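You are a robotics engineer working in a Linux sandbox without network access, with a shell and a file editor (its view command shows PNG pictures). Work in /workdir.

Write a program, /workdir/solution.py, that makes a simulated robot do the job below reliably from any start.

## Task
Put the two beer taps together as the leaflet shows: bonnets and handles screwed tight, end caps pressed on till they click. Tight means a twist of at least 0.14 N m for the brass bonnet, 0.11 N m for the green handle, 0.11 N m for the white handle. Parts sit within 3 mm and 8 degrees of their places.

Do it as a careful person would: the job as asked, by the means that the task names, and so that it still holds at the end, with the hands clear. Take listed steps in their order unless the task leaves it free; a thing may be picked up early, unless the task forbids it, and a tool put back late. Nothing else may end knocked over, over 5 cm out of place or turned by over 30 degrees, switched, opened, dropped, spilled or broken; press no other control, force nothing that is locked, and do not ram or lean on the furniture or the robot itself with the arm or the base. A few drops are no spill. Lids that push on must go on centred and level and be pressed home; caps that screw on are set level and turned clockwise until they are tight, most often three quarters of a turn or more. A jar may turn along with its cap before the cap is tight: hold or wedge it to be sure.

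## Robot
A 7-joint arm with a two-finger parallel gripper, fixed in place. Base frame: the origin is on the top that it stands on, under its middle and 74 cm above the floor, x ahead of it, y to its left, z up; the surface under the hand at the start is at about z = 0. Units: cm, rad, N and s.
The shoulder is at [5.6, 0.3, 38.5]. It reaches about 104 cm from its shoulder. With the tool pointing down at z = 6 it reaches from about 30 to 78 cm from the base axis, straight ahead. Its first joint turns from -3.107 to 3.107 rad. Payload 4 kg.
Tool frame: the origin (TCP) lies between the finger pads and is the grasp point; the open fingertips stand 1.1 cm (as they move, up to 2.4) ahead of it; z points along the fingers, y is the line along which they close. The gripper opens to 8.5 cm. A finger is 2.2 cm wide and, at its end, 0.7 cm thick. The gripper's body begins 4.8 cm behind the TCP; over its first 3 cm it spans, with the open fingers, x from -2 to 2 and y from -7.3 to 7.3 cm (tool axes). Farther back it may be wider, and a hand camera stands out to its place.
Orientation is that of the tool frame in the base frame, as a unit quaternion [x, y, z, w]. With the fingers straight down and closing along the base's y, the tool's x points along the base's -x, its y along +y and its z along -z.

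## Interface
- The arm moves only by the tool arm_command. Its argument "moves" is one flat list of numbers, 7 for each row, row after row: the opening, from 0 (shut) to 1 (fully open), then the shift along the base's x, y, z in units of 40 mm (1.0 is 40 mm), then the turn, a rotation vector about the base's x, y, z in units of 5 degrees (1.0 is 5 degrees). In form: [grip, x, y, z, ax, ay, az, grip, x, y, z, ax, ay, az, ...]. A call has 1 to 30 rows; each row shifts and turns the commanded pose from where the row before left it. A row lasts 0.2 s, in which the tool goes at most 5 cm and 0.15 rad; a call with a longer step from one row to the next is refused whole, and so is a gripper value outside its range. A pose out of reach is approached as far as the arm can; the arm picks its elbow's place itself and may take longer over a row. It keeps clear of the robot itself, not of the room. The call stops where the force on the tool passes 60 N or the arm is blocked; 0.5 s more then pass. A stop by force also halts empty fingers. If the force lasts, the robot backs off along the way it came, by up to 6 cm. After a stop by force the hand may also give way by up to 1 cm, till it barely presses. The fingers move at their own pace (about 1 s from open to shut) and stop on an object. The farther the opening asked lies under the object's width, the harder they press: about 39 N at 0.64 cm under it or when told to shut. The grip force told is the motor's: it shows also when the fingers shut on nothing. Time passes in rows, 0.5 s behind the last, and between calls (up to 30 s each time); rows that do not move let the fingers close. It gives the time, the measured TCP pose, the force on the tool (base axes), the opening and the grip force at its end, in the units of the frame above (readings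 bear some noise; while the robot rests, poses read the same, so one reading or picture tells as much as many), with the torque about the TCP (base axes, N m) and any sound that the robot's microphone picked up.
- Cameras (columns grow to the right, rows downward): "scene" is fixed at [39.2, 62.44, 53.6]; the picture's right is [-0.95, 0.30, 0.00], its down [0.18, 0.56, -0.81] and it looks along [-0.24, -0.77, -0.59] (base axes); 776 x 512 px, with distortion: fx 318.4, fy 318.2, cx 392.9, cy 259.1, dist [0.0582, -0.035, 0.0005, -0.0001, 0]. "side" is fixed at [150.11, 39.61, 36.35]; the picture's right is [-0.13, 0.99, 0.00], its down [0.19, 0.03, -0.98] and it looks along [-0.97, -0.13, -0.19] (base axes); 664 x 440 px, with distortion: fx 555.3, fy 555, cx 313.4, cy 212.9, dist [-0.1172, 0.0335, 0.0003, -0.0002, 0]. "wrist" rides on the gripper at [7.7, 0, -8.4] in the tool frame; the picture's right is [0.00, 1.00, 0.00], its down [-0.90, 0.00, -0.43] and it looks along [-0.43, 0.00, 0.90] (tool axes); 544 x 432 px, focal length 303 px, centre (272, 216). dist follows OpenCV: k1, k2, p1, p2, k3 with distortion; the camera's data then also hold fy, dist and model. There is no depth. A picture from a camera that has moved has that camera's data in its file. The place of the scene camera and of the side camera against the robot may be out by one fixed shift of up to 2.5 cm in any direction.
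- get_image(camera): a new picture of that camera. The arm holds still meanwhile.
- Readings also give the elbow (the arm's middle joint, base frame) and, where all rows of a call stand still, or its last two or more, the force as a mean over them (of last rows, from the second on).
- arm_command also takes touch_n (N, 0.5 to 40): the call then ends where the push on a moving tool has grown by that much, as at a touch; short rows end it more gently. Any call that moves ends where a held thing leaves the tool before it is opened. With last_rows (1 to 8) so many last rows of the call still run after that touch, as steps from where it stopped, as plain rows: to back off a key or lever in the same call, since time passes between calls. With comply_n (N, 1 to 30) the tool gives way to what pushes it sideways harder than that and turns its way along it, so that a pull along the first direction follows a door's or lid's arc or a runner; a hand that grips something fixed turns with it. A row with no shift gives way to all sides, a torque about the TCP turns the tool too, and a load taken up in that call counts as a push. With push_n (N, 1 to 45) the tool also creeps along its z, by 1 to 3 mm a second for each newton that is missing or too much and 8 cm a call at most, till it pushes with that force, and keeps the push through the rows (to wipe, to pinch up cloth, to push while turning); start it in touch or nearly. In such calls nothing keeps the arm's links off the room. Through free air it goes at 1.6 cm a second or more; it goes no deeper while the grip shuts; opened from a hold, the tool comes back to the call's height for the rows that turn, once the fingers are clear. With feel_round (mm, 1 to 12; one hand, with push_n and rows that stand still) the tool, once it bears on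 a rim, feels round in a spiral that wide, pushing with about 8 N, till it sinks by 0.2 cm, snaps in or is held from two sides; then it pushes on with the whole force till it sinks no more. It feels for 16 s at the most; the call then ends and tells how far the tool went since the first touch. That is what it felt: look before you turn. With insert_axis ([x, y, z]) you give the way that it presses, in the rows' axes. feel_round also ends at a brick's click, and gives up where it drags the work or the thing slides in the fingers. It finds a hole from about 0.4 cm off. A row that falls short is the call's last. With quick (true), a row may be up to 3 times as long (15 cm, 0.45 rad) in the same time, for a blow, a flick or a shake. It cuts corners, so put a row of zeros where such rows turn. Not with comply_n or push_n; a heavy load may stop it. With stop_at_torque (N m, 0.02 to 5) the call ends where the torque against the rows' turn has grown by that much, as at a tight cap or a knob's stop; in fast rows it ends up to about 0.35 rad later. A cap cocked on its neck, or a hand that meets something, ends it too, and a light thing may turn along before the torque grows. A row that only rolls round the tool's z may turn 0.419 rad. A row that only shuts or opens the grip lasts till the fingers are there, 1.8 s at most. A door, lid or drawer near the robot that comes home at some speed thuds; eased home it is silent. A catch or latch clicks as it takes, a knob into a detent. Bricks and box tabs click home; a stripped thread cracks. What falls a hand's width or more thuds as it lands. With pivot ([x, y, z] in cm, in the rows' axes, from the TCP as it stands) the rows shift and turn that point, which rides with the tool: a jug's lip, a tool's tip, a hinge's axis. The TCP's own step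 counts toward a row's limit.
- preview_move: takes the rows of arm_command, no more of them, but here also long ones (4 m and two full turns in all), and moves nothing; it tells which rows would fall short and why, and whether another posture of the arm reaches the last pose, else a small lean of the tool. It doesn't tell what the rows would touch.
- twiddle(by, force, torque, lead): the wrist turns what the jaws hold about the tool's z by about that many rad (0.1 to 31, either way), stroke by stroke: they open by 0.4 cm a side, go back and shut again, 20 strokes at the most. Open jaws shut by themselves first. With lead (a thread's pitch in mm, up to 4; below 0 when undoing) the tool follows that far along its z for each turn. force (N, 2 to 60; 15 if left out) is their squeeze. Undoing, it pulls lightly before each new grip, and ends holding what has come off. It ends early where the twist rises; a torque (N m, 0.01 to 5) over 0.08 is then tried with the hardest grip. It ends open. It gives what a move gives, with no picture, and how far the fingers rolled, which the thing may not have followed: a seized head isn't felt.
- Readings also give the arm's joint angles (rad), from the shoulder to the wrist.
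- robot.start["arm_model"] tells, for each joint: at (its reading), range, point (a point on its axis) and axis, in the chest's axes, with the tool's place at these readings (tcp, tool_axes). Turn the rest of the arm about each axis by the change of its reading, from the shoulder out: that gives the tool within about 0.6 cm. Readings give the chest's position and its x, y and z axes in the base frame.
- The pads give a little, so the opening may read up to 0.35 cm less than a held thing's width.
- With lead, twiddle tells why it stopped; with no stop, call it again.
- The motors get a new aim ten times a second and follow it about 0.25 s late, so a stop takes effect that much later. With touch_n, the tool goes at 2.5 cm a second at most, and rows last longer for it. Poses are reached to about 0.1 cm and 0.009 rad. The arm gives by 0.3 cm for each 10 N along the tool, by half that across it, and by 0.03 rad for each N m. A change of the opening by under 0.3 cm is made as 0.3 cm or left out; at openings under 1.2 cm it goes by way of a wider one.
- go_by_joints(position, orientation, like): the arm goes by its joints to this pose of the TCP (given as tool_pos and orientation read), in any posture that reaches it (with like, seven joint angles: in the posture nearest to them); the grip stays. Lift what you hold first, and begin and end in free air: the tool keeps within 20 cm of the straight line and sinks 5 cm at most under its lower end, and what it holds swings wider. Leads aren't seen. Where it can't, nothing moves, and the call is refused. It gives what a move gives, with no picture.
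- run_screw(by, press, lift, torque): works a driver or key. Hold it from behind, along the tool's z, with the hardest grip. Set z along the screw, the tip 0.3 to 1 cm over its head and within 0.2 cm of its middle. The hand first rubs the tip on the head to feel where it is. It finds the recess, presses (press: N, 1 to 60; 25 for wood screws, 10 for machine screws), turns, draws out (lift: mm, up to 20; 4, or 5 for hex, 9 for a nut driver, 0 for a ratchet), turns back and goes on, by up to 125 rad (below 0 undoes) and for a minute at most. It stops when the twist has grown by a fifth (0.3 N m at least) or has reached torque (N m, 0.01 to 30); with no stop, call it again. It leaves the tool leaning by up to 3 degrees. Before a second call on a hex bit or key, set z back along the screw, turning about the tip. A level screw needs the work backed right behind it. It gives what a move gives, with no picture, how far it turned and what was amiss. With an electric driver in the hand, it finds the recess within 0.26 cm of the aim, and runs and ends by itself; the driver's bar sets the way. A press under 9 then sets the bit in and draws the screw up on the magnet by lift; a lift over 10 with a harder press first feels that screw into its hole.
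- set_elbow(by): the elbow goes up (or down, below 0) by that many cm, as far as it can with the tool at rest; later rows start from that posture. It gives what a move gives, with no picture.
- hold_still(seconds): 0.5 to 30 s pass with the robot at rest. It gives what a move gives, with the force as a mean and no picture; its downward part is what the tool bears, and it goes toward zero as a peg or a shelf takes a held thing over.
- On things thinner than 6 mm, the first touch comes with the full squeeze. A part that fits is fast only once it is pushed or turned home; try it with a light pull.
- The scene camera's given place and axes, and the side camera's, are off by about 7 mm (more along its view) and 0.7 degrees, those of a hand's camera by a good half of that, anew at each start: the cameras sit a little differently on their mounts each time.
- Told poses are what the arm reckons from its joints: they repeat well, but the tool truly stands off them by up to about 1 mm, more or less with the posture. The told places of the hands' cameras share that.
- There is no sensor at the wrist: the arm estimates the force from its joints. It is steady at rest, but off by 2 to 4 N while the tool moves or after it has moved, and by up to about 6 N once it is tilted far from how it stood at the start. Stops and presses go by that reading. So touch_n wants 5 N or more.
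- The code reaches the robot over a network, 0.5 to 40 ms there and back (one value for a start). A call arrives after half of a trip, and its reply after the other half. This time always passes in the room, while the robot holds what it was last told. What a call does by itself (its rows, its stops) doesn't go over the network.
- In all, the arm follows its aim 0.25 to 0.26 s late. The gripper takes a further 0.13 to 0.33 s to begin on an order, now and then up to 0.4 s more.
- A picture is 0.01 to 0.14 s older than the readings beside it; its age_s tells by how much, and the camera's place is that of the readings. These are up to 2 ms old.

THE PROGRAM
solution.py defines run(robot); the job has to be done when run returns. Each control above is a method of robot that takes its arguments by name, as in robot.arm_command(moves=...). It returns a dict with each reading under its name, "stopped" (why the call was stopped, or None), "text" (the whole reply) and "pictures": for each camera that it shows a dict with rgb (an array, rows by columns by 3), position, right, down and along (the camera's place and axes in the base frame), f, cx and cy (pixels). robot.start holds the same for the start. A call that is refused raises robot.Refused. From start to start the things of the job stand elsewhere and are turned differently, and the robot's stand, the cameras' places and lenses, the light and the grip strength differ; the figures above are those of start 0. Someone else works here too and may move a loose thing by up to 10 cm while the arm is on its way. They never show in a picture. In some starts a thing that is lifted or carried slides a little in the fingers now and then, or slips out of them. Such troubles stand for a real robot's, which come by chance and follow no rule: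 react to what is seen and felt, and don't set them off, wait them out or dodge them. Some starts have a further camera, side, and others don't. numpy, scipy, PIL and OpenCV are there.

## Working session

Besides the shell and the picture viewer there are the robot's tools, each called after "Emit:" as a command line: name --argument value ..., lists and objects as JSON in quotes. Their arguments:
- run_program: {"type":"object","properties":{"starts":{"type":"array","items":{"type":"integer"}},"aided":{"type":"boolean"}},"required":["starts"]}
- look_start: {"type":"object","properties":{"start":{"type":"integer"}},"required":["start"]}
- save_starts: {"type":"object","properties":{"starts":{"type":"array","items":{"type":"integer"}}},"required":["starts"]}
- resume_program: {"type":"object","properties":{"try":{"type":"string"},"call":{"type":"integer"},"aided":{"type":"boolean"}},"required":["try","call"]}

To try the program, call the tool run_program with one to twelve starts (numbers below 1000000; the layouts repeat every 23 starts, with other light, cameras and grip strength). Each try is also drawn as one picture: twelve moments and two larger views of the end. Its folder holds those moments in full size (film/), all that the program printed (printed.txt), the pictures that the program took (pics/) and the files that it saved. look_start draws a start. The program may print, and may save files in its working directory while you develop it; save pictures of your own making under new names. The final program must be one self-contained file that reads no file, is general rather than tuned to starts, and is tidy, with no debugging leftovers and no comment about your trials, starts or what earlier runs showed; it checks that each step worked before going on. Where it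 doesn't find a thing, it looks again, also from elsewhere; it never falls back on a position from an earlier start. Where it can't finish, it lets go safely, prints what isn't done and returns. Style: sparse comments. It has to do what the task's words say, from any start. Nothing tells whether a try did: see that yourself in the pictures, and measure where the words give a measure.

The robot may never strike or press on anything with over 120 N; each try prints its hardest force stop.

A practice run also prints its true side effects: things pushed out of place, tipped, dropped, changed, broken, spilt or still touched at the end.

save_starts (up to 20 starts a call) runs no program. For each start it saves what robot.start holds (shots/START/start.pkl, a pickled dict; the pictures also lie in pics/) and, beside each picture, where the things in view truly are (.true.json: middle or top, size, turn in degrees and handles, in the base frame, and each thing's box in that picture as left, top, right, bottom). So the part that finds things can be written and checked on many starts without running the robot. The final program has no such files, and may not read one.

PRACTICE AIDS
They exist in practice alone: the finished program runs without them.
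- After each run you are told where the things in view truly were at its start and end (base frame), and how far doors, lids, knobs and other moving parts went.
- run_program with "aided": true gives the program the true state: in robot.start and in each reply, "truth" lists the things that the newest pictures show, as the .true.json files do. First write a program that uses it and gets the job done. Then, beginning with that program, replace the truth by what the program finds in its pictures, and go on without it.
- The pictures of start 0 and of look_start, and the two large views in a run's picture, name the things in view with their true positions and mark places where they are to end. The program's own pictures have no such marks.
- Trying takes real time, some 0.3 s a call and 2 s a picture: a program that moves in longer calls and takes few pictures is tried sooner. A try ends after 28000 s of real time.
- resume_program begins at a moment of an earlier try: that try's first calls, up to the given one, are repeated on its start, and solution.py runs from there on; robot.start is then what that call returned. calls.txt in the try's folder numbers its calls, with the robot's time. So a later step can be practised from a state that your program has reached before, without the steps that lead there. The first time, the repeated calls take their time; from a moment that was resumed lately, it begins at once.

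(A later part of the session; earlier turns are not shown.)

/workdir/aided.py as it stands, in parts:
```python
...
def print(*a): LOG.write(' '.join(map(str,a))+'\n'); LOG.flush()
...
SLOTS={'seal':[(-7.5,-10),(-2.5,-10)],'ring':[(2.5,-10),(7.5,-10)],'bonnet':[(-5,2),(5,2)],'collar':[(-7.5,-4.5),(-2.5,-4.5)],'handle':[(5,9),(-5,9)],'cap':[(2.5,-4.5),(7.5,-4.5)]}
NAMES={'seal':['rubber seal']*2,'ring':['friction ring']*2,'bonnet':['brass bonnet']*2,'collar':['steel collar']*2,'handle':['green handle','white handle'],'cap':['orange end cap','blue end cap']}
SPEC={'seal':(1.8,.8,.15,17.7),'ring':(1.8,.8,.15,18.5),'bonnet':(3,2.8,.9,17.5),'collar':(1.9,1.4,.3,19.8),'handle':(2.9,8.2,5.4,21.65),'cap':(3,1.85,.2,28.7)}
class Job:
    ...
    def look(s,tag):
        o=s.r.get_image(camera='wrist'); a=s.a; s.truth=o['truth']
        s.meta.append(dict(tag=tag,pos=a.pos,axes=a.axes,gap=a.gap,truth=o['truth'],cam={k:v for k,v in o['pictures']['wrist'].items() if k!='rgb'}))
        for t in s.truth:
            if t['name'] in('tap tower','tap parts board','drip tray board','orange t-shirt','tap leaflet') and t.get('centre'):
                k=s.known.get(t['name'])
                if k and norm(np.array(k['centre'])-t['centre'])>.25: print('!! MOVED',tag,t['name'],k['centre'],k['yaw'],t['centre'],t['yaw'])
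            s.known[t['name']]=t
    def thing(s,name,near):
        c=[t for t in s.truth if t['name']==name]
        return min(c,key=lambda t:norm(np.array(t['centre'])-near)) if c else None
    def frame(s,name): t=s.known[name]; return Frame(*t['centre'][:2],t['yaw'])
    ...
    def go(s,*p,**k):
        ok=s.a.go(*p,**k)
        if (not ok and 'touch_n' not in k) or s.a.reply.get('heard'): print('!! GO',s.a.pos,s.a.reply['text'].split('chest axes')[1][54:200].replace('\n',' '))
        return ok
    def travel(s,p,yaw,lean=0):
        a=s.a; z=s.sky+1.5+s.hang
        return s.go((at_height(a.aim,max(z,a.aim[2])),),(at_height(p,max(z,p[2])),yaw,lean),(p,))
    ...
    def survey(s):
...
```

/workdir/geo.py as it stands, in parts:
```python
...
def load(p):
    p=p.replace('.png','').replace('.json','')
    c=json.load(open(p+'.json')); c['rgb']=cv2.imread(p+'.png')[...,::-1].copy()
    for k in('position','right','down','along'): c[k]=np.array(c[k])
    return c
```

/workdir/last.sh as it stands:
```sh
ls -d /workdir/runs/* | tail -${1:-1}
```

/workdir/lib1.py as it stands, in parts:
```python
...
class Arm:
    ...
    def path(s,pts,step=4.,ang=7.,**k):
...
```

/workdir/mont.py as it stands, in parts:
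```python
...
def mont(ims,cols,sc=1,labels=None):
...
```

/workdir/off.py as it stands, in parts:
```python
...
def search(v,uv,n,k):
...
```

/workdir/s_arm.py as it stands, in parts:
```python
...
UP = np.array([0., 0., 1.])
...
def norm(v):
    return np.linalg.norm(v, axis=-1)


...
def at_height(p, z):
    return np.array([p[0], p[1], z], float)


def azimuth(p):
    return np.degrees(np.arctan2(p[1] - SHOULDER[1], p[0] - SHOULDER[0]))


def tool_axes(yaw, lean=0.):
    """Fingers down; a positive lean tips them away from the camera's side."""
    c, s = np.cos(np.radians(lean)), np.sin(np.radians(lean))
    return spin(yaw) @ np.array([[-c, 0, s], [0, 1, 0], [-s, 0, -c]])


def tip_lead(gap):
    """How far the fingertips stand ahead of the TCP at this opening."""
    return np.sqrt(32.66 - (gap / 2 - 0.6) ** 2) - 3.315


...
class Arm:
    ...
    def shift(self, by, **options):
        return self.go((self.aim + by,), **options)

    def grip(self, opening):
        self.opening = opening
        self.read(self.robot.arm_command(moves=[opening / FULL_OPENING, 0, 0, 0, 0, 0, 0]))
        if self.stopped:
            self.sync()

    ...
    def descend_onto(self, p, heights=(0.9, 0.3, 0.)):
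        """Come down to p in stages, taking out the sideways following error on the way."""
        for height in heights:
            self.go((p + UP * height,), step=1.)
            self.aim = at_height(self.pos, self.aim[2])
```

Emit:
run_program --starts '[2,3,4,5,6,7,8,9]' --aided true

```text
start 2: the program ran to its end; ended at 837 s after 310 calls; force stops 0; side effects: none; picture: runs/023_start2/film.png
truly, at the start (base frame, cm): tap tower middle [49.2, 12.6, 11.2], turned 46.0 degrees; drip pan middle [32.5, -16.7, 2.1], turned 34.0 degrees; drip grid middle [25.6, -6.3, 3.1], turned 34.0 degrees; rubber seal middle [67.5, 18.0, 1.4], turned 45.0 degrees; friction ring middle [74.6, 25.1, 1.4], turned 45.0 degrees; steel collar middle [63.6, 21.9, 1.7], turned 45.0 degrees; rubber seal middle [71.1, 21.6, 1.4], turned 45.0 degrees; friction ring middle [78.1, 28.6, 1.4], turned 45.0 degrees; steel collar middle [67.2, 25.5, 1.7], turned 45.0 degrees; brass bonnet middle [60.8, 28.3, 2.4], turned 45.0 degrees; green handle middle [62.9, 40.3, 5.1], turned 45.0 degrees; orange end cap middle [70.7, 29.0, 1.9], turned 45.0 degrees; brass bonnet middle [67.9, 35.4, 2.4], turned 45.0 degrees; white handle middle [55.9, 33.2, 5.1], turned 45.0 degrees; blue end cap middle [74.2, 32.5, 1.9], turned 45.0 degrees; left curtain middle [14.2, 59.9, 43.4], slid to 64.46 (shut 0.0, open 80.6)
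truly, at the end (base frame, cm): tap tower middle [49.2, 12.6, 11.2], turned 46.0 degrees; drip pan middle [53.4, 8.6, 2.3], turned 46.0 degrees; drip grid middle [53.4, 8.7, 3.8], turned 46.0 degrees; rubber seal middle [46.1, 8.7, 18.1], turned 50.0 degrees; friction ring middle [46.1, 8.7, 18.9], turned 72.0 degrees; steel collar middle [46.1, 8.6, 20.5], turned 80.0 degrees; rubber seal middle [53.1, 15.8, 18.1], turned 101.0 degrees; friction ring middle [53.0, 15.8, 18.9], turned 80.0 degrees; steel collar middle [52.9, 15.8, 20.5], turned 68.0 degrees; brass bonnet middle [46.1, 8.6, 18.4], turned 137.0 degrees; green handle middle [46.1, 8.6, 25.3], turned 57.0 degrees; orange end cap middle [46.1, 8.6, 29.8], turned 66.0 degrees; brass bonnet middle [53.0, 15.8, 18.4], turned 138.0 degrees; white handle middle [53.0, 15.8, 25.3], turned 59.0 degrees; blue end cap middle [53.0, 15.9, 29.8], turned 66.0 degrees; tap parts board middle [65.7, 30.4, 1.1], turned 45.0 degrees
truly, parts that move: left curtain slides from 0 (shut) to 806 (open) mm: 644.6 at the start, 644.6 to 644.6 on the way, 644.6 at the end

start 3: the program ran to its end; ended at 829 s after 309 calls; force stops 0; side effects: none; picture: runs/023_start3/film.png
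truly, at the start (base frame, cm): tap tower middle [46.2, 9.6, 11.2], turned 41.0 degrees; drip pan middle [34.6, -15.4, 2.1], turned 40.0 degrees; drip grid middle [26.5, -5.8, 3.1], turned 40.0 degrees; rubber seal middle [67.1, 18.6, 1.4], turned 46.0 degrees; friction ring middle [74.1, 25.7, 1.4], turned 46.0 degrees; steel collar middle [63.2, 22.4, 1.7], turned 46.0 degrees; rubber seal middle [70.6, 22.1, 1.4], turned 46.0 degrees; friction ring middle [77.6, 29.3, 1.4], turned 46.0 degrees; steel collar middle [66.7, 26.0, 1.7], turned 46.0 degrees; brass bonnet middle [60.3, 28.8, 2.4], turned 46.0 degrees; green handle middle [62.3, 40.8, 5.1], turned 46.0 degrees; orange end cap middle [70.2, 29.6, 1.9], turned 46.0 degrees; brass bonnet middle [67.3, 35.9, 2.4], turned 46.0 degrees; white handle middle [55.3, 33.7, 5.1], turned 46.0 degrees; blue end cap middle [73.7, 33.1, 1.9], turned 46.0 degrees; drip tray board middle [30.4, -10.4, 1.1], turned 40.0 degrees
truly, at the end (base frame, cm): tap tower middle [46.2, 9.6, 11.2], turned 41.0 degrees; drip pan middle [50.1, 5.2, 2.6], turned 41.0 degrees; drip grid middle [50.0, 5.2, 4.1], turned 41.0 degrees; rubber seal middle [42.8, 6.0, 18.1], turned 45.0 degrees; friction ring middle [42.8, 5.9, 18.9], turned 66.0 degrees; steel collar middle [42.7, 5.9, 20.5], turned 66.0 degrees; rubber seal middle [50.4, 12.4, 18.1], turned 95.0 degrees; friction ring middle [50.4, 12.4, 18.9], turned 64.0 degrees; steel collar middle [50.4, 12.4, 20.5], turned 64.0 degrees; brass bonnet middle [42.8, 5.9, 18.4], turned 132.0 degrees; green handle middle [42.8, 5.9, 25.3], turned 53.0 degrees; orange end cap middle [42.8, 6.0, 29.8], turned 61.0 degrees; brass bonnet middle [50.4, 12.4, 18.4], turned 132.0 degrees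; white handle middle [50.4, 12.4, 25.3], turned 55.0 degrees; blue end cap middle [50.4, 12.5, 29.8], turned 59.0 degrees; tap parts board middle [65.2, 30.7, 1.1], turned 45.0 degrees

start 4: the program ran to its end; ended at 851 s after 313 calls; force stops 0; side effects: none; picture: runs/023_start4/film.png
truly, at the start (base frame, cm): tap tower middle [48.9, 14.2, 11.2], turned 48.0 degrees; drip pan middle [34.8, -13.4, 2.1], turned 38.0 degrees; drip grid middle [27.1, -3.6, 3.1], turned 38.0 degrees; rubber seal middle [67.5, 18.0, 1.4], turned 45.0 degrees; friction ring middle [74.6, 25.1, 1.4], turned 45.0 degrees; steel collar middle [63.6, 21.9, 1.7], turned 45.0 degrees; rubber seal middle [71.1, 21.6, 1.4], turned 45.0 degrees; friction ring middle [78.1, 28.6, 1.4], turned 45.0 degrees; steel collar middle [67.2, 25.5, 1.7], turned 45.0 degrees; brass bonnet middle [60.8, 28.3, 2.4], turned 45.0 degrees; green handle middle [62.9, 40.3, 5.1], turned 45.0 degrees; orange end cap middle [70.7, 29.0, 1.9], turned 45.0 degrees; brass bonnet middle [67.9, 35.4, 2.4], turned 45.0 degrees; white handle middle [55.9, 33.2, 5.1], turned 45.0 degrees; blue end cap middle [74.2, 32.5, 1.9], turned 45.0 degrees; tap parts board middle [65.8, 30.4, 1.1], turned 45.0 degrees
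truly, at the end (base frame, cm): tap tower middle [48.9, 14.3, 11.2], turned 48.0 degrees; drip pan middle [53.3, 10.4, 2.3], turned 48.0 degrees; drip grid middle [53.1, 10.4, 4.1], turned 48.0 degrees; rubber seal middle [46.0, 10.2, 18.1], turned 104.0 degrees; friction ring middle [45.9, 10.2, 18.9], turned 77.0 degrees; steel collar middle [45.9, 10.2, 20.5], turned 73.0 degrees; rubber seal middle [52.7, 17.6, 18.1], turned 100.0 degrees; friction ring middle [52.7, 17.7, 18.9], turned 72.0 degrees; steel collar middle [52.6, 17.6, 20.5], turned 81.0 degrees; brass bonnet middle [45.9, 10.2, 18.4], turned 138.0 degrees; green handle middle [45.9, 10.2, 25.3], turned 60.0 degrees; orange end cap middle [45.9, 10.2, 29.8], turned 68.0 degrees; brass bonnet middle [52.6, 17.6, 18.4], turned 140.0 degrees; white handle middle [52.6, 17.6, 25.3], turned 62.0 degrees; blue end cap middle [52.6, 17.7, 29.8], turned 66.0 degrees; tap parts board middle [65.6, 30.4, 1.1], turned 45.0 degrees

start 5: the program ran to its end; ended at 795 s after 303 calls; force stops 0; side effects: none; picture: runs/023_start5/film.png
truly, at the start (base frame, cm): tap tower middle [48.4, 10.5, 11.2], turned 52.0 degrees; drip pan middle [32.0, -15.4, 2.1], turned 32.0 degrees; drip grid middle [25.5, -4.8, 3.1], turned 32.0 degrees; rubber seal middle [67.5, 18.1, 1.4], turned 45.0 degrees; friction ring middle [74.6, 25.1, 1.4], turned 45.0 degrees; steel collar middle [63.6, 21.9, 1.7], turned 45.0 degrees; rubber seal middle [71.1, 21.6, 1.4], turned 45.0 degrees; friction ring middle [78.1, 28.7, 1.4], turned 45.0 degrees; steel collar middle [67.2, 25.5, 1.7], turned 45.0 degrees; brass bonnet middle [60.8, 28.3, 2.4], turned 45.0 degrees; green handle middle [62.9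, 40.3, 5.1], turned 45.0 degrees; orange end cap middle [70.7, 29.0, 1.9], turned 45.0 degrees; brass bonnet middle [67.9, 35.4, 2.4], turned 45.0 degrees; white handle middle [55.8, 33.3, 5.1], turned 45.0 degrees; blue end cap middle [74.2, 32.6, 1.9], turned 45.0 degrees; left curtain middle [14.2, 59.9, 43.4], slid to 64.46 (shut 0.0, open 80.6)
truly, at the end (base frame, cm): tap tower middle [48.4, 10.5, 11.2], turned 52.0 degrees; drip pan middle [53.0, 7.0, 2.3], turned 52.0 degrees; drip grid middle [52.9, 7.0, 4.1], turned 52.0 degrees; steel collar middle [45.7, 6.3, 20.5], turned 77.0 degrees; steel collar middle [51.9, 14.2, 20.5], turned 75.0 degrees; brass bonnet middle [45.7, 6.3, 18.4], turned 149.0 degrees; green handle middle [45.7, 6.3, 25.3], turned 63.0 degrees; orange end cap middle [45.7, 6.3, 29.8], turned 75.0 degrees; brass bonnet middle [51.9, 14.2, 18.4], turned 151.0 degrees; white handle middle [51.9, 14.2, 25.3], turned 67.0 degrees; blue end cap middle [49.6, 26.0, 1.2], turned 13.0 degrees; tap parts board middle [65.5, 30.4, 1.1], turned 45.0 degrees
truly, parts that move: left curtain slides from 0 (shut) to 806 (open) mm: 644.6 at the start, 644.6 to 644.6 on the way, 644.6 at the end

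start 6: the program ran to its end; ended at 816 s after 309 calls; force stops 0; side effects: none; picture: runs/023_start6/film.png
truly, at the start (base frame, cm): tap tower middle [51.4, 8.3, 11.2], turned 36.0 degrees; drip pan middle [32.3, -16.3, 2.1], turned 46.0 degrees; drip grid middle [23.3, -7.6, 3.1], turned 46.0 degrees; rubber seal middle [67.5, 18.0, 1.4], turned 45.0 degrees; friction ring middle [74.6, 25.1, 1.4], turned 45.0 degrees; steel collar middle [63.6, 21.9, 1.7], turned 45.0 degrees; rubber seal middle [71.1, 21.6, 1.4], turned 45.0 degrees; friction ring middle [78.1, 28.6, 1.4], turned 45.0 degrees; steel collar middle [67.2, 25.5, 1.7], turned 45.0 degrees; brass bonnet middle [60.8, 28.3, 2.4], turned 45.0 degrees; green handle middle [62.9, 40.3, 5.1], turned 45.0 degrees; orange end cap middle [70.7, 29.0, 1.9], turned 45.0 degrees; brass bonnet middle [67.9, 35.4, 2.4], turned 45.0 degrees; white handle middle [55.9, 33.2, 5.1], turned 45.0 degrees; blue end cap middle [74.2, 32.5, 1.9], turned 45.0 degrees; drip tray board middle [27.6, -11.8, 1.1], turned 46.0 degrees
truly, at the end (base frame, cm): tap tower middle [51.4, 8.3, 11.2], turned 36.0 degrees; drip pan middle [54.9, 3.6, 2.6], turned 36.0 degrees; drip grid middle [54.8, 3.6, 4.1], turned 37.0 degrees; rubber seal middle [47.6, 5.0, 18.1], turned 45.0 degrees; friction ring middle [47.6, 4.9, 18.9], turned 72.0 degrees; steel collar middle [47.6, 5.0, 20.5], turned 61.0 degrees; rubber seal middle [55.8, 10.8, 18.1], turned 91.0 degrees; friction ring middle [55.7, 10.7, 18.9], turned 74.0 degrees; steel collar middle [55.7, 10.8, 20.5], turned 62.0 degrees; brass bonnet middle [47.6, 4.9, 18.4], turned 126.0 degrees; green handle middle [47.6, 4.9, 25.3], turned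 47.0 degrees; orange end cap middle [47.6, 4.9, 29.6], turned 57.0 degrees; brass bonnet middle [55.7, 10.8, 18.4], turned 127.0 degrees; white handle middle [55.7, 10.8, 25.3], turned 50.0 degrees; blue end cap middle [55.7, 10.8, 29.8], turned 55.0 degrees; tap parts board middle [65.7, 30.4, 1.1], turned 45.0 degrees

start 7: the program ran to its end; ended at 841 s after 313 calls; force stops 0; side effects: none; picture: runs/023_start7/film.png
truly, at the start (base frame, cm): tap tower middle [46.9, 11.4, 11.2], turned 47.0 degrees; drip pan middle [32.0, -11.9, 2.1], turned 47.0 degrees; drip grid middle [22.8, -3.4, 3.1], turned 47.0 degrees; rubber seal middle [67.5, 18.1, 1.4], turned 45.0 degrees; friction ring middle [74.6, 25.1, 1.4], turned 45.0 degrees; steel collar middle [63.6, 21.9, 1.7], turned 45.0 degrees; rubber seal middle [71.1, 21.6, 1.4], turned 45.0 degrees; friction ring middle [78.1, 28.7, 1.4], turned 45.0 degrees; steel collar middle [67.2, 25.5, 1.7], turned 45.0 degrees; brass bonnet middle [60.8, 28.3, 2.4], turned 45.0 degrees; green handle middle [62.9, 40.3, 5.1], turned 45.0 degrees; orange end cap middle [70.7, 29.0, 1.9], turned 45.0 degrees; brass bonnet middle [67.9, 35.4, 2.4], turned 45.0 degrees; white handle middle [55.8, 33.3, 5.1], turned 45.0 degrees; blue end cap middle [74.2, 32.6, 1.9], turned 45.0 degrees; left curtain middle [14.2, 59.9, 43.4], slid to 64.46 (shut 0.0, open 80.6)
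truly, at the end (base frame, cm): tap tower middle [46.9, 11.4, 11.2], turned 47.0 degrees; drip pan middle [51.1, 7.5, 2.3], turned 47.0 degrees; drip grid middle [51.0, 7.5, 3.8], turned 47.0 degrees; rubber seal middle [43.9, 7.4, 18.1], turned 109.0 degrees; friction ring middle [43.9, 7.5, 18.9], turned 73.0 degrees; steel collar middle [43.9, 7.4, 20.5], turned 72.0 degrees; rubber seal middle [50.8, 14.7, 18.1], turned 57.0 degrees; friction ring middle [50.7, 14.7, 18.9], turned 75.0 degrees; steel collar middle [50.6, 14.7, 20.5], turned 70.0 degrees; brass bonnet middle [43.8, 7.4, 18.4], turned 139.0 degrees; green handle middle [43.8, 7.4, 25.3], turned 57.0 degrees; orange end cap middle [43.8, 7.4, 29.6], turned 68.0 degrees; brass bonnet middle [50.7, 14.7, 18.4], turned 137.0 degrees; white handle middle [50.7, 14.7, 25.3], turned 62.0 degrees; blue end cap middle [50.7, 14.7, 29.6], turned 67.0 degrees; tap parts board middle [65.6, 30.4, 1.1], turned 45.0 degrees
truly, parts that move: left curtain slides from 0 (shut) to 806 (open) mm: 644.6 at the start, 644.6 to 644.6 on the way, 644.6 at the end

start 8: the program ran to its end; ended at 857 s after 314 calls; force stops 0; side effects: none; picture: runs/023_start8/film.png
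truly, at the start (base frame, cm): tap tower middle [48.5, 10.6, 11.2], turned 51.0 degrees; drip pan middle [32.8, -15.3, 2.1], turned 49.0 degrees; drip grid middle [23.4, -7.0, 3.1], turned 49.0 degrees; rubber seal middle [66.8, 18.7, 1.4], turned 44.0 degrees; friction ring middle [74.1, 25.6, 1.4], turned 44.0 degrees; steel collar middle [63.0, 22.7, 1.7], turned 44.0 degrees; rubber seal middle [70.4, 22.2, 1.4], turned 44.0 degrees; friction ring middle [77.7, 29.1, 1.4], turned 44.0 degrees; steel collar middle [66.7, 26.2, 1.7], turned 44.0 degrees; brass bonnet middle [60.4, 29.2, 2.4], turned 44.0 degrees; green handle middle [62.8, 41.1, 5.1], turned 44.0 degrees; orange end cap middle [70.3, 29.6, 1.9], turned 44.0 degrees; brass bonnet middle [67.6, 36.1, 2.4], turned 44.0 degrees; white handle middle [55.5, 34.2, 5.1], turned 44.0 degrees; blue end cap middle [73.9, 33.1, 1.9], turned 44.0 degrees; orange t-shirt middle [27.9, 31.3, 1.3], its own corners (two of the hem, then the upper outer ends) [[16.6, 32.6, 2.5], [26.8, 42.9, 2.4], [23.3, 29.7, 1.0], [30.1, 34.7, 0.5]], the middle of its top edge [34.3, 25.0, 0.6], 22% lying open
truly, at the end (base frame, cm): tap tower middle [48.5, 10.6, 11.2], turned 51.0 degrees; drip pan middle [53.0, 6.8, 2.3], turned 51.0 degrees; drip grid middle [52.9, 6.8, 3.8], turned 51.0 degrees; rubber seal middle [45.8, 6.4, 18.1], turned 109.0 degrees; friction ring middle [45.7, 6.4, 18.9], turned 79.0 degrees; steel collar middle [45.7, 6.4, 20.5], turned 84.0 degrees; rubber seal middle [52.1, 14.1, 18.1], turned 105.0 degrees; friction ring middle [52.0, 14.1, 18.9], turned 72.0 degrees; steel collar middle [52.1, 14.1, 20.5], turned 84.0 degrees; brass bonnet middle [45.8, 6.4, 18.4], turned -122.0 degrees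; green handle middle [45.8, 6.4, 25.3], turned 61.0 degrees; orange end cap middle [45.8, 6.4, 29.8], turned 68.0 degrees; brass bonnet middle [52.1, 14.1, 18.4], turned 140.0 degrees; white handle middle [52.1, 14.1, 25.3], turned 61.0 degrees; blue end cap middle [52.1, 14.2, 29.8], turned 66.0 degrees; tap parts board middle [65.3, 30.7, 1.1], turned 43.0 degrees
truly, parts that move: left curtain slides from 0 (shut) to 806 (open) mm: 644.6 at the start, 644.6 to 644.6 on the way, 644.6 at the end

start 9: the program ran to its end; ended at 833 s after 316 calls; force stops 0; side effects: none; picture: runs/023_start9/film.png
truly, at the start (base frame, cm): tap tower middle [50.8, 8.5, 11.2], turned 56.0 degrees; drip pan middle [34.9, -13.5, 2.1], turned 57.0 degrees; drip grid middle [24.4, -6.7, 3.1], turned 57.0 degrees; rubber seal middle [67.5, 18.1, 1.4], turned 45.0 degrees; friction ring middle [74.6, 25.1, 1.4], turned 45.0 degrees; steel collar middle [63.6, 21.9, 1.7], turned 45.0 degrees; rubber seal middle [71.1, 21.6, 1.4], turned 45.0 degrees; friction ring middle [78.1, 28.7, 1.4], turned 45.0 degrees; steel collar middle [67.2, 25.5, 1.7], turned 45.0 degrees; brass bonnet middle [60.8, 28.3, 2.4], turned 45.0 degrees; green handle middle [62.9, 40.3, 5.1], turned 45.0 degrees; orange end cap middle [70.7, 29.0, 1.9], turned 45.0 degrees; brass bonnet middle [67.9, 35.4, 2.4], turned 45.0 degrees; white handle middle [55.8, 33.3, 5.1], turned 45.0 degrees; blue end cap middle [74.2, 32.6, 1.9], turned 45.0 degrees; drip tray board middle [29.4, -10.0, 1.1], turned 57.0 degrees
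truly, at the end (base frame, cm): tap tower middle [50.8, 8.5, 11.2], turned 56.0 degrees; drip pan middle [55.7, 5.3, 2.3], turned 56.0 degrees; drip grid middle [55.7, 5.3, 3.8], turned 56.0 degrees; rubber seal middle [48.5, 4.1, 18.1], turned 68.0 degrees; friction ring middle [48.5, 4.1, 18.9], turned 86.0 degrees; steel collar middle [48.5, 4.0, 20.5], turned 92.0 degrees; rubber seal middle [54.1, 12.4, 18.1], turned 67.0 degrees; friction ring middle [54.0, 12.4, 18.9], turned 82.0 degrees; steel collar middle [54.0, 12.4, 20.5], turned 80.0 degrees; brass bonnet middle [48.5, 4.0, 18.4], turned 149.0 degrees; green handle middle [48.5, 4.0, 25.3], turned 70.0 degrees; orange end cap middle [48.5, 4.0, 29.8], turned 76.0 degrees; brass bonnet middle [54.0, 12.3, 18.4], turned 148.0 degrees; white handle middle [54.0, 12.3, 25.3], turned 70.0 degrees; blue end cap middle [54.0, 12.4, 29.8], turned 75.0 degrees; tap parts board middle [65.6, 30.4, 1.1], turned 45.0 degrees
```

```bash
cd /workdir; for d in $(./last.sh 8 2>/dev/null || sh last.sh 8); do echo "== $d"; grep '!!' $d/log.txt | cut -c1-170; done
```

```text
== /workdir/runs/023_start2
== /workdir/runs/023_start3
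== /workdir/runs/023_start4
== /workdir/runs/023_start5
!! GO [61.73 22.34 35.39] heard: thud stopped in row 12: the held thing left the tool; the commanded pose is now the measured one
!! LOST over cap1 d [-10.56 -10.97  31.38 161.18] [50.1, 26.5, 1.2] 14.0 162 2.99 2.32
!! TROUBLE dropped blue end cap
== /workdir/runs/023_start6
== /workdir/runs/023_start7
== /workdir/runs/023_start8
!! SLID over bonnet0 d [-0.34  0.12 -0.06  1.  ] [45.5, 6.1, 25.8] 139.0 1 3.01 3.01
== /workdir/runs/023_start9
```

```bash
cd /workdir && grep -hE "cap|feel" runs/023_start2/log.txt | cut -c1-150;  grep -hE "drip" runs/023_start*/log.txt | cut -c1-70; grep -hE "bonnet" -B1 runs/023_start8/log.txt | cut -c1-190; grep -h "snap" runs/023_start*/log.txt | cut -c1-60; grep -hE "^[0-9]+ (seal|ring)" runs/023_start*/log.txt | cut -d' ' -f2,3,7-11 | paste - - - -
```

```text
186   feel from 21.11 [-0.06  0.16 18.51] gap 1.76 F [ 0.1 -1.2  1.4] el 73 q7 0.0 stopped in row 6: it sank and bears again, or is h 
229   feel from 21.05 [ 0.   -0.08 18.32] gap 1.73 F [1.1 1.  2.1] el 71 q7 0.0 stopped in row 6: it sank and bears again, or is h 
510   feel from 21.05 [ 0.08 -0.03 19.5 ] gap 1.8 F [-1.6  5.9  9. ] el 76 q7 0.5  
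796   feel from 28.82 [ 0.08  0.06 28.8 ] gap 3.0 F [-2.9 -1.   9.5] el 78 q7 0.5  
798 cap 0 lean 0 b 28.80 28.81 n 0 gap 4.2 F [0.5 1.1 0.5] el 78 q7 0.5  
833   feel from 28.87 [ 0.07 -0.04 28.85] gap 3.0 F [-4.3 -1.6  7.6] el 76 q7 0.5  
835 cap 1 lean -7 b 28.85 28.86 n 0 gap 4.2 F [-0.7  1.  -0.3] el 76 q7 0.5  
51 drip pan 0.47 [ 0.04 -5.8   2.3 ] 0.0 0 gap 8.52 F [-0.4 -0.1  1. ]
72 drip grid 0.02 [ 0.04 -5.66  3.8 ] 0.0 0 gap 8.52 F [-0.4 -0.4  0.6
53 drip pan 0.26 [ 0.12 -5.8   2.6 ] 0.0 2 gap 8.48 F [0.3 0.1 1.3] el
76 drip grid 0.13 [-0.02 -5.81  4.1 ] 0.0 2 gap 8.51 F [ 0.3 -0.2  0.9
53 drip pan -0.02 [ 0.12 -5.81  2.3 ] 0.0 0 gap 8.51 F [ 0.5  0.1 -0.1
75 drip grid 0.04 [-0.01 -5.66  4.1 ] 0.0 4 gap 8.51 F [-0.4 -1.2 -0.3
52 drip pan 0.03 [ 0.01 -5.7   2.3 ] 0.0 0 gap 8.51 F [ 0.7  1.3 -1.2]
74 drip grid 0.01 [ 0.03 -5.56  4.1 ] 0.0 4 gap 8.51 F [ 0.4 -0.4 -1.2
53 drip pan 0.32 [ 0.07 -5.86  2.6 ] 0.0 2 gap 8.51 F [-2.3 -0.9  0.7]
75 drip grid 0.17 [-0.01 -5.8   4.1 ] 1.0 2 gap 8.51 F [-1.3  0.1  0.9
53 drip pan 0.40 [ 0.01 -5.73  2.6 ] 0.0 3 gap 8.51 F [-1.5 -0.9 -0.9]
75 drip grid 0.19 [-0.12 -5.59  4.  ] 0.0 3 gap 8.51 F [-1.  -0.9 -0.4
53 drip pan 0.08 [-0.04 -5.83  2.3 ] 0.0 0 gap 8.5 F [-0.7  0.3 -0.6] 
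75 drip grid 0.04 [-0.11 -5.75  3.8 ] 0.0 0 gap 8.5 F [ 0.  -0.5  1. ]
52 drip pan 0.05 [-0.05 -5.82  2.3 ] 0.0 0 gap 8.53 F [ 0.2 -0.2 -0.4]
74 drip grid 0.01 [ 0.03 -5.77  3.8 ] 0.0 0 gap 8.53 F [ 0.6  0.9 -0.7
    -> (array([-0.04, -0.05, 18.9 ]), 0)
!! SLID over bonnet0 d [-0.34  0.12 -0.06  1.  ] [45.5, 6.1, 25.8] 139.0 1 3.01 3.01
247   feel from 18.75 [-0.06 -0.14 17.71] gap 3.01 F [0.5 1.4 1.9] el 75 q7 0.5 stopped in row 6: it sank and bears again, or is h 
356 bonnet 0 lean 0 b 17.71 16.98 n 22.707 gap 4.48 F [-0.4  1.1 -0.3] el 73 q7 -2.3 the twist at the wrist rose to the torque asked fo 
--
388   feel from 18.73 [ 0.08  0.03 17.44] gap 3.01 F [0.3 0.8 0.5] el 72 q7 0.6 stopped in row 6: it sank and bears again, or is h 
481 bonnet 1 lean 0 b 17.44 16.85 n 18.413 gap 4.48 F [-1.3  1.   0.3] el 72 q7 -1.3 the twist at the wrist rose to the torque asked fo 
776   feel from 28.85 [-0.01  0.07 28.53] gap 3.0 F [-0.6  0
802   feel from 28.84 [-0.01 -0.04 28.52] gap 3.0 F [-0.7 -1
838   feel from 28.84 [-0.02  0.01 28.6 ] gap 3.0 F [-1.9 -1
seal 0 17.66 19.39 n (3, np.float64(0.01))	seal 1 17.67 19.34 n (4, np.float64(0.0))	ring 0 18.51 20.04 n (0, np.float64(0.01))	ring 1 18.32 19.98 n (0, np.float64(0.04))
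seal 0 17.69 19.38 n (3, np.float64(0.01))	seal 1 17.65 19.24 n (4, np.float64(0.03))	ring 0 18.49 20.14 n (0, np.float64(0.02))	ring 1 18.50 19.99 n (0, np.float64(0.03))
seal 0 17.66 19.27 n (4, np.float64(0.02))	seal 1 17.71 19.33 n (4, np.float64(0.02))	ring 0 21.08 20.16 n (0, np.float64(0.02))	ring 1 18.47 19.98 n (0, np.float64(0.02))
seal 0 17.67 19.34 n (3, np.float64(0.04))	seal 1 17.64 19.37 n (3, np.float64(0.04))	ring 0 18.45 20.12 n (0, np.float64(0.05))	ring 1 18.46 20.02 n (0, np.float64(0.04))
seal 0 17.64 19.34 n (3, np.float64(0.03))	seal 1 17.59 19.36 n (4, np.float64(0.05))	ring 0 18.34 20.12 n (0, np.float64(0.02))	ring 1 18.52 20.03 n (0, np.float64(0.05))
seal 0 17.59 19.41 n (4, np.float64(0.21))	seal 1 17.51 19.27 n (5, np.float64(0.01))	ring 0 18.55 20.13 n (0, np.float64(0.03))	ring 1 21.08 19.93 n (0, np.float64(0.01))
seal 0 17.60 19.38 n (4, np.float64(0.02))	seal 1 17.66 19.31 n (4, np.float64(0.07))	ring 0 18.48 20.11 n (0, np.float64(0.05))	ring 1 18.49 20.03 n (0, np.float64(0.06))
seal 0 17.62 19.30 n (5, np.float64(0.03))	seal 1 17.63 19.28 n (5, np.float64(0.04))	ring 0 18.41 20.03 n (0, np.float64(0.03))	ring 1 18.50 20.00 n (0, np.float64(0.03))
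```

```bash
cd /workdir && cat > m.py <<'E'
def run(robot):
    j=Job(robot); a=j.a; j.survey(); B=j.frame('tap parts board'); T=j.frame('tap tower')
    def tr(name,near): j.truth=a.reply['truth']; return j.thing(name,near)
    for rep in range(3):
      for kind,i in (('cap',0),('seal',0),('bonnet',0),('collar',0),('handle',1),('ring',0),('cap',1)):
        name=NAMES[kind][i]; dia,ht,up,seat=SPEC[kind]; P=B(*SLOTS[kind][i],1); a.opening=dia+1.4; j.hang=2.4
        yaw=135 if kind=='bonnet' else azimuth(P)+180; lean=-8 if (kind,i) in(('ring',0),('cap',1)) else 0
        j.sky=9; j.travel(P+UP*(up+9),yaw,lean); j.look('pre'); t=j.thing(name,P)
        if t is None or t['tilt']>10 or norm(at_height(t['centre'],1)-P)>2: print('skip',name,t and (t['centre'],t['tilt'])); continue
        P=at_height(t['centre'],1); p=P+UP*(up+.02*-lean)-tool_axes(yaw,lean)[:,2]*tip_lead(dia)
        a.descend_onto(p); a.grip(dia-.7); g0=a.gap; t=tr(name,a.pos); r0=a.axes.T@(t['centre']-a.pos); t0=a.reply['clock']; last=np.zeros(3); off=a.pos[2]-1; lost=False
        S=T(-5,-.5,25+off); way=[p+UP*2,p+UP*5,p+UP*12,at_height(p,S[2]),(at_height(p,S[2])+S)/2,S,(at_height(p,S[2])+S)/2,at_height(p,S[2]),p+UP*12,p+UP*3]
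        for k,q in enumerate(way):
            a.go((q,),step=2 if k<2 else 4); t=tr(name,a.pos)
            if t is None: print(rep,name,'unseen'); lost=True; break
            d=a.axes.T@(t['centre']-a.pos)-r0
            if norm(d-last)>.2 or a.stopped:
                print(rep,name,'leg',k,'t %.1f'%(a.reply['clock']-t0),'d',d,'tilt',t['tilt'],'gap',g0,a.gap,t['centre'],(a.stopped or '')[:40]); last=d; j.look('slid '+name)
            if a.gap<g0-.4: lost=True; break
        if not lost:
            a.descend_onto(p+UP*1.5-a.axes@last,(.5,0)); a.shift(-UP*2,step=.3,touch_n=6)
        a.grip(dia+1.4); a.shift(UP*8)
    pickle.dump(j.meta,open('meta.pkl','wb'))
E
cat s_arm.py aided.py m.py > solution.py
```

```text
(no output)
```

Emit:
run_program --starts '[1,5,8]' --aided true

```text
start 1: the program ran to its end; ended at 524 s after 426 calls; force stops 0; side effects: none; picture: runs/024_start1/film.png
truly, at the start (base frame, cm): tap tower middle [51.9, 10.3, 11.2], turned 42.0 degrees; drip pan middle [31.4, -14.6, 2.1], turned 48.0 degrees; drip grid middle [22.1, -6.2, 3.1], turned 48.0 degrees; rubber seal middle [67.5, 18.1, 1.4], turned 45.0 degrees; friction ring middle [74.6, 25.1, 1.4], turned 45.0 degrees; steel collar middle [63.6, 21.9, 1.7], turned 45.0 degrees; rubber seal middle [71.1, 21.6, 1.4], turned 45.0 degrees; friction ring middle [78.1, 28.7, 1.4], turned 45.0 degrees; steel collar middle [67.2, 25.5, 1.7], turned 45.0 degrees; brass bonnet middle [60.8, 28.3, 2.4], turned 45.0 degrees; green handle middle [62.9, 40.3, 5.1], turned 45.0 degrees; orange end cap middle [70.7, 29.0, 1.9], turned 45.0 degrees; brass bonnet middle [67.9, 35.4, 2.4], turned 45.0 degrees; white handle middle [55.8, 33.3, 5.1], turned 45.0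 degrees; blue end cap middle [74.2, 32.6, 1.9], turned 45.0 degrees; left curtain middle [14.2, 59.9, 43.4], slid to 64.46 (shut 0.0, open 80.6)
truly, at the end (base frame, cm): tap tower middle [51.9, 10.3, 11.2], turned 42.0 degrees; drip pan middle [31.4, -14.6, 2.1], turned 48.0 degrees; drip grid middle [22.1, -6.2, 3.1], turned 48.0 degrees; rubber seal middle [62.1, 16.7, 0.9], turned 116.0 degrees; friction ring middle [62.8, 17.5, 0.9], turned -47.0 degrees; steel collar middle [63.5, 21.8, 1.7], turned 50.0 degrees; rubber seal middle [71.0, 21.6, 1.4], turned 45.0 degrees; friction ring middle [78.1, 28.7, 1.4], turned 45.0 degrees; steel collar middle [67.1, 25.4, 1.7], turned 45.0 degrees; brass bonnet middle [60.8, 28.2, 2.4], turned 51.0 degrees; green handle middle [62.8, 40.3, 5.1], turned 45.0 degrees; orange end cap middle [70.7, 29.0, 1.9], turned 53.0 degrees; brass bonnet middle [67.8, 35.3, 2.4], turned 45.0 degrees; white handle middle [55.8, 33.1, 5.1], turned 43.0 degrees; blue end cap middle [74.2, 32.5, 1.9], turned 44.0 degrees; tap parts board middle [65.7, 30.4, 1.1], turned 45.0 degrees
truly, parts that move: left curtain slides from 0 (shut) to 806 (open) mm: 644.6 at the start, 644.6 to 644.6 on the way, 644.6 at the end

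start 5: the program ran to its end; ended at 569 s after 448 calls; force stops 0; side effects: none; picture: runs/024_start5/film.png
truly, at the start (base frame, cm): tap tower middle [48.4, 10.5, 11.2], turned 52.0 degrees; drip pan middle [32.0, -15.4, 2.1], turned 32.0 degrees; drip grid middle [25.5, -4.8, 3.1], turned 32.0 degrees; rubber seal middle [67.5, 18.1, 1.4], turned 45.0 degrees; friction ring middle [74.6, 25.1, 1.4], turned 45.0 degrees; steel collar middle [63.6, 21.9, 1.7], turned 45.0 degrees; rubber seal middle [71.1, 21.6, 1.4], turned 45.0 degrees; friction ring middle [78.1, 28.7, 1.4], turned 45.0 degrees; steel collar middle [67.2, 25.5, 1.7], turned 45.0 degrees; brass bonnet middle [60.8, 28.3, 2.4], turned 45.0 degrees; green handle middle [62.9, 40.3, 5.1], turned 45.0 degrees; orange end cap middle [70.7, 29.0, 1.9], turned 45.0 degrees; brass bonnet middle [67.9, 35.4, 2.4], turned 45.0 degrees; white handle middle [55.8, 33.3, 5.1], turned 45.0 degrees; blue end cap middle [74.2, 32.6, 1.9], turned 45.0 degrees; left curtain middle [14.2, 59.9, 43.4], slid to 64.46 (shut 0.0, open 80.6)
truly, at the end (base frame, cm): tap tower middle [48.4, 10.5, 11.2], turned 52.0 degrees; drip pan middle [32.0, -15.4, 2.1], turned 32.0 degrees; drip grid middle [25.5, -4.8, 3.1], turned 32.0 degrees; rubber seal middle [67.3, 18.6, 1.4], turned 53.0 degrees; friction ring middle [74.3, 25.8, 1.4], turned 56.0 degrees; steel collar middle [63.3, 22.5, 1.7], turned 49.0 degrees; rubber seal middle [70.8, 22.1, 1.4], turned 46.0 degrees; friction ring middle [77.9, 29.2, 1.4], turned 46.0 degrees; steel collar middle [66.9, 26.0, 1.7], turned 46.0 degrees; brass bonnet middle [60.6, 28.8, 2.4], turned 54.0 degrees; green handle middle [62.5,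 40.8, 5.1], turned 46.0 degrees; orange end cap middle [70.4, 29.6, 1.9], turned 54.0 degrees; brass bonnet middle [67.5, 35.9, 2.4], turned 46.0 degrees; white handle middle [55.5, 33.6, 5.1], turned 43.0 degrees; blue end cap middle [73.8, 33.2, 1.9], turned 44.0 degrees; tap parts board middle [65.4, 30.9, 1.1], turned 46.0 degrees
truly, parts that move: left curtain slides from 0 (shut) to 806 (open) mm: 644.6 at the start, 644.6 to 644.6 on the way, 644.6 at the end

start 8: the program ran to its end; ended at 556 s after 435 calls; force stops 0; side effects: none; picture: runs/024_start8/film.png
truly, at the start (base frame, cm): tap tower middle [48.5, 10.6, 11.2], turned 51.0 degrees; drip pan middle [32.8, -15.3, 2.1], turned 49.0 degrees; drip grid middle [23.4, -7.0, 3.1], turned 49.0 degrees; rubber seal middle [66.8, 18.7, 1.4], turned 44.0 degrees; friction ring middle [74.1, 25.6, 1.4], turned 44.0 degrees; steel collar middle [63.0, 22.7, 1.7], turned 44.0 degrees; rubber seal middle [70.4, 22.2, 1.4], turned 44.0 degrees; friction ring middle [77.7, 29.1, 1.4], turned 44.0 degrees; steel collar middle [66.7, 26.2, 1.7], turned 44.0 degrees; brass bonnet middle [60.4, 29.2, 2.4], turned 44.0 degrees; green handle middle [62.8, 41.1, 5.1], turned 44.0 degrees; orange end cap middle [70.3, 29.6, 1.9], turned 44.0 degrees; brass bonnet middle [67.6, 36.1, 2.4], turned 44.0 degrees; white handle middle [55.5, 34.2, 5.1], turned 44.0 degrees; blue end cap middle [73.9, 33.1, 1.9], turned 44.0 degrees; orange t-shirt middle [27.9, 31.3, 1.3], its own corners (two of the hem, then the upper outer ends) [[16.6, 32.6, 2.5], [26.8, 42.9, 2.4], [23.3, 29.7, 1.0], [30.1, 34.7, 0.5]], the middle of its top edge [34.3, 25.0, 0.6], 22% lying open
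truly, at the end (base frame, cm): tap tower middle [48.5, 10.6, 11.2], turned 51.0 degrees; drip pan middle [32.8, -15.3, 2.1], turned 49.0 degrees; drip grid middle [23.4, -7.0, 3.1], turned 49.0 degrees; rubber seal middle [66.9, 18.4, 1.4], turned 52.0 degrees; friction ring middle [74.1, 25.1, 1.4], turned 58.0 degrees; steel collar middle [55.9, 14.7, 2.1], turned 36.0 degrees; rubber seal middle [70.5, 21.8, 1.4], turned 43.0 degrees; friction ring middle [77.9, 28.7, 1.4], turned 43.0 degrees; steel collar middle [66.8, 25.9, 1.7], turned 43.0 degrees; brass bonnet middle [60.4, 28.9, 2.4], turned 42.0 degrees; green handle middle [63.1, 40.8, 5.1], turned 43.0 degrees; orange end cap middle [70.4, 29.2, 1.9], turned 42.0 degrees; brass bonnet middle [67.8, 35.7, 2.4], turned 43.0 degrees; white handle middle [55.8, 34.0, 5.1], turned 43.0 degrees; blue end cap middle [74.1, 32.6, 1.9], turned 40.0 degrees; tap parts board middle [65.5, 30.8, 1.1], turned 43.0 degrees
truly, parts that move: left curtain slides from 0 (shut) to 806 (open) mm: 644.6 at the start, 644.6 to 644.6 on the way, 644.6 at the end
```

```bash
cd /workdir; for d in $(sh last.sh 3); do echo "== $d"; cat $d/log.txt | cut -c1-170; done
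```

```text
== /workdir/runs/024_start1
[-0.557, 0.152, -0.239, 1.717, 0.037, 1.278, -0.035] [ 39.84 -12.28  40.03] 160.18986101846355
1 rubber seal leg 3 t 3.9 d [ 4.33 -2.23 24.03] tilt 0 gap 1.76 1.04 [71.0, 21.6, 1.4] stopped in row 4: the held thing left th
1 white handle leg 5 t 6.4 d [0.1  0.02 0.32] tilt 0 gap 2.84 2.84 [48.6, 6.6, 28.7] 
skip rubber seal ([71.0, 21.5, 1.4], 0)
2 friction ring leg 6 t 8.4 d [-1.94 -1.32 24.4 ] tilt 90 gap 1.8 1.12 [62.8, 17.6, 0.9] stopped in row 4: the held thing left th
== /workdir/runs/024_start5
[-0.55, 0.152, -0.229, 1.719, 0.035, 1.274, -0.035] [ 39.86 -12.37  39.99] 159.96413105133524
0 white handle leg 0 t 0.7 d [-0.05  0.1   2.04] tilt 2 gap 2.83 2.6 [55.6, 33.2, 5.1] 
0 white handle leg 1 t 1.2 d [0.18 0.29 2.43] tilt 1 gap 2.83 2.23 [55.9, 33.2, 5.1] stopped in row 1: the held thing left th
== /workdir/runs/024_start8
[-0.511, 0.148, -0.183, 1.721, 0.028, 1.274, -0.024] [ 39.83 -12.34  39.99] 160.07696680320507
1 rubber seal leg 3 t 4.3 d [ 0.    0.06 -0.23] tilt 0 gap 1.71 1.71 [67.1, 18.5, 25.5] 
1 rubber seal leg 6 t 9.8 d [-0.05  0.   -0.46] tilt 0 gap 1.71 1.68 [56.5, 12.4, 25.9] 
1 steel collar leg 2 t 2.5 d [-0.14 -0.    0.64] tilt 2 gap 1.89 1.89 [63.0, 22.3, 13.1] 
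1 steel collar leg 5 t 6.8 d [10.04 -3.33 23.28] tilt 111 gap 1.89 1.19 [54.0, 13.1, 2.4] stopped in row 3: the held thing left th
skip steel collar ([66.8, 25.9, 1.7], 0)
```

```bash
cd /workdir && cat > ds.py <<'E'
import glob,pickle,cv2,numpy as np,os
def shots(key):
    run,st=str(key).split('.'); d=f'/workdir/runs/{int(run):03d}_start{st}'
    m=pickle.load(open(d+'/meta.pkl','rb')); f=[x for x in sorted(glob.glob(d+'/pics/*_wrist.png'),key=lambda x:int(os.path.basename(x).split('_')[0])) if '/000_' not in x]
    f=f[-len(m):] if len(f)>len(m) else f
    assert len(f)==len(m),(len(f),len(m))
    for a,b in zip(m,f): a['file']=b; a['run']=key
    return m
if __name__=='__main__':
    import sys,re
    from mont import mont
    # ds.py cols scale x,y,w,h|- regex runs...
    m=[s for r in sys.argv[5:] for s in shots(r) if re.search(sys.argv[4],s['tag'])]
    x,y,w,h=map(int,sys.argv[3].split(',')) if sys.argv[3]!='-' else (0,0,544,432)
    cv2.imwrite('v/a.png',mont([cv2.imread(s['file'])[y:y+h,x:x+w] for s in m],int(sys.argv[1]),float(sys.argv[2]),[f"{s['run']} {s['tag']}" for s in m])); print(len(m))
E
python ds.py 12 1.3 215,190,120,150 '^(lift (seal0|ring0|collar0|bonnet0|handle1|cap1)|over (seal1|ring1|collar1|bonnet1|handle1|cap1))' 23.2 23.3 23.4 23.6 23.7 23.9
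```

```text
72
```

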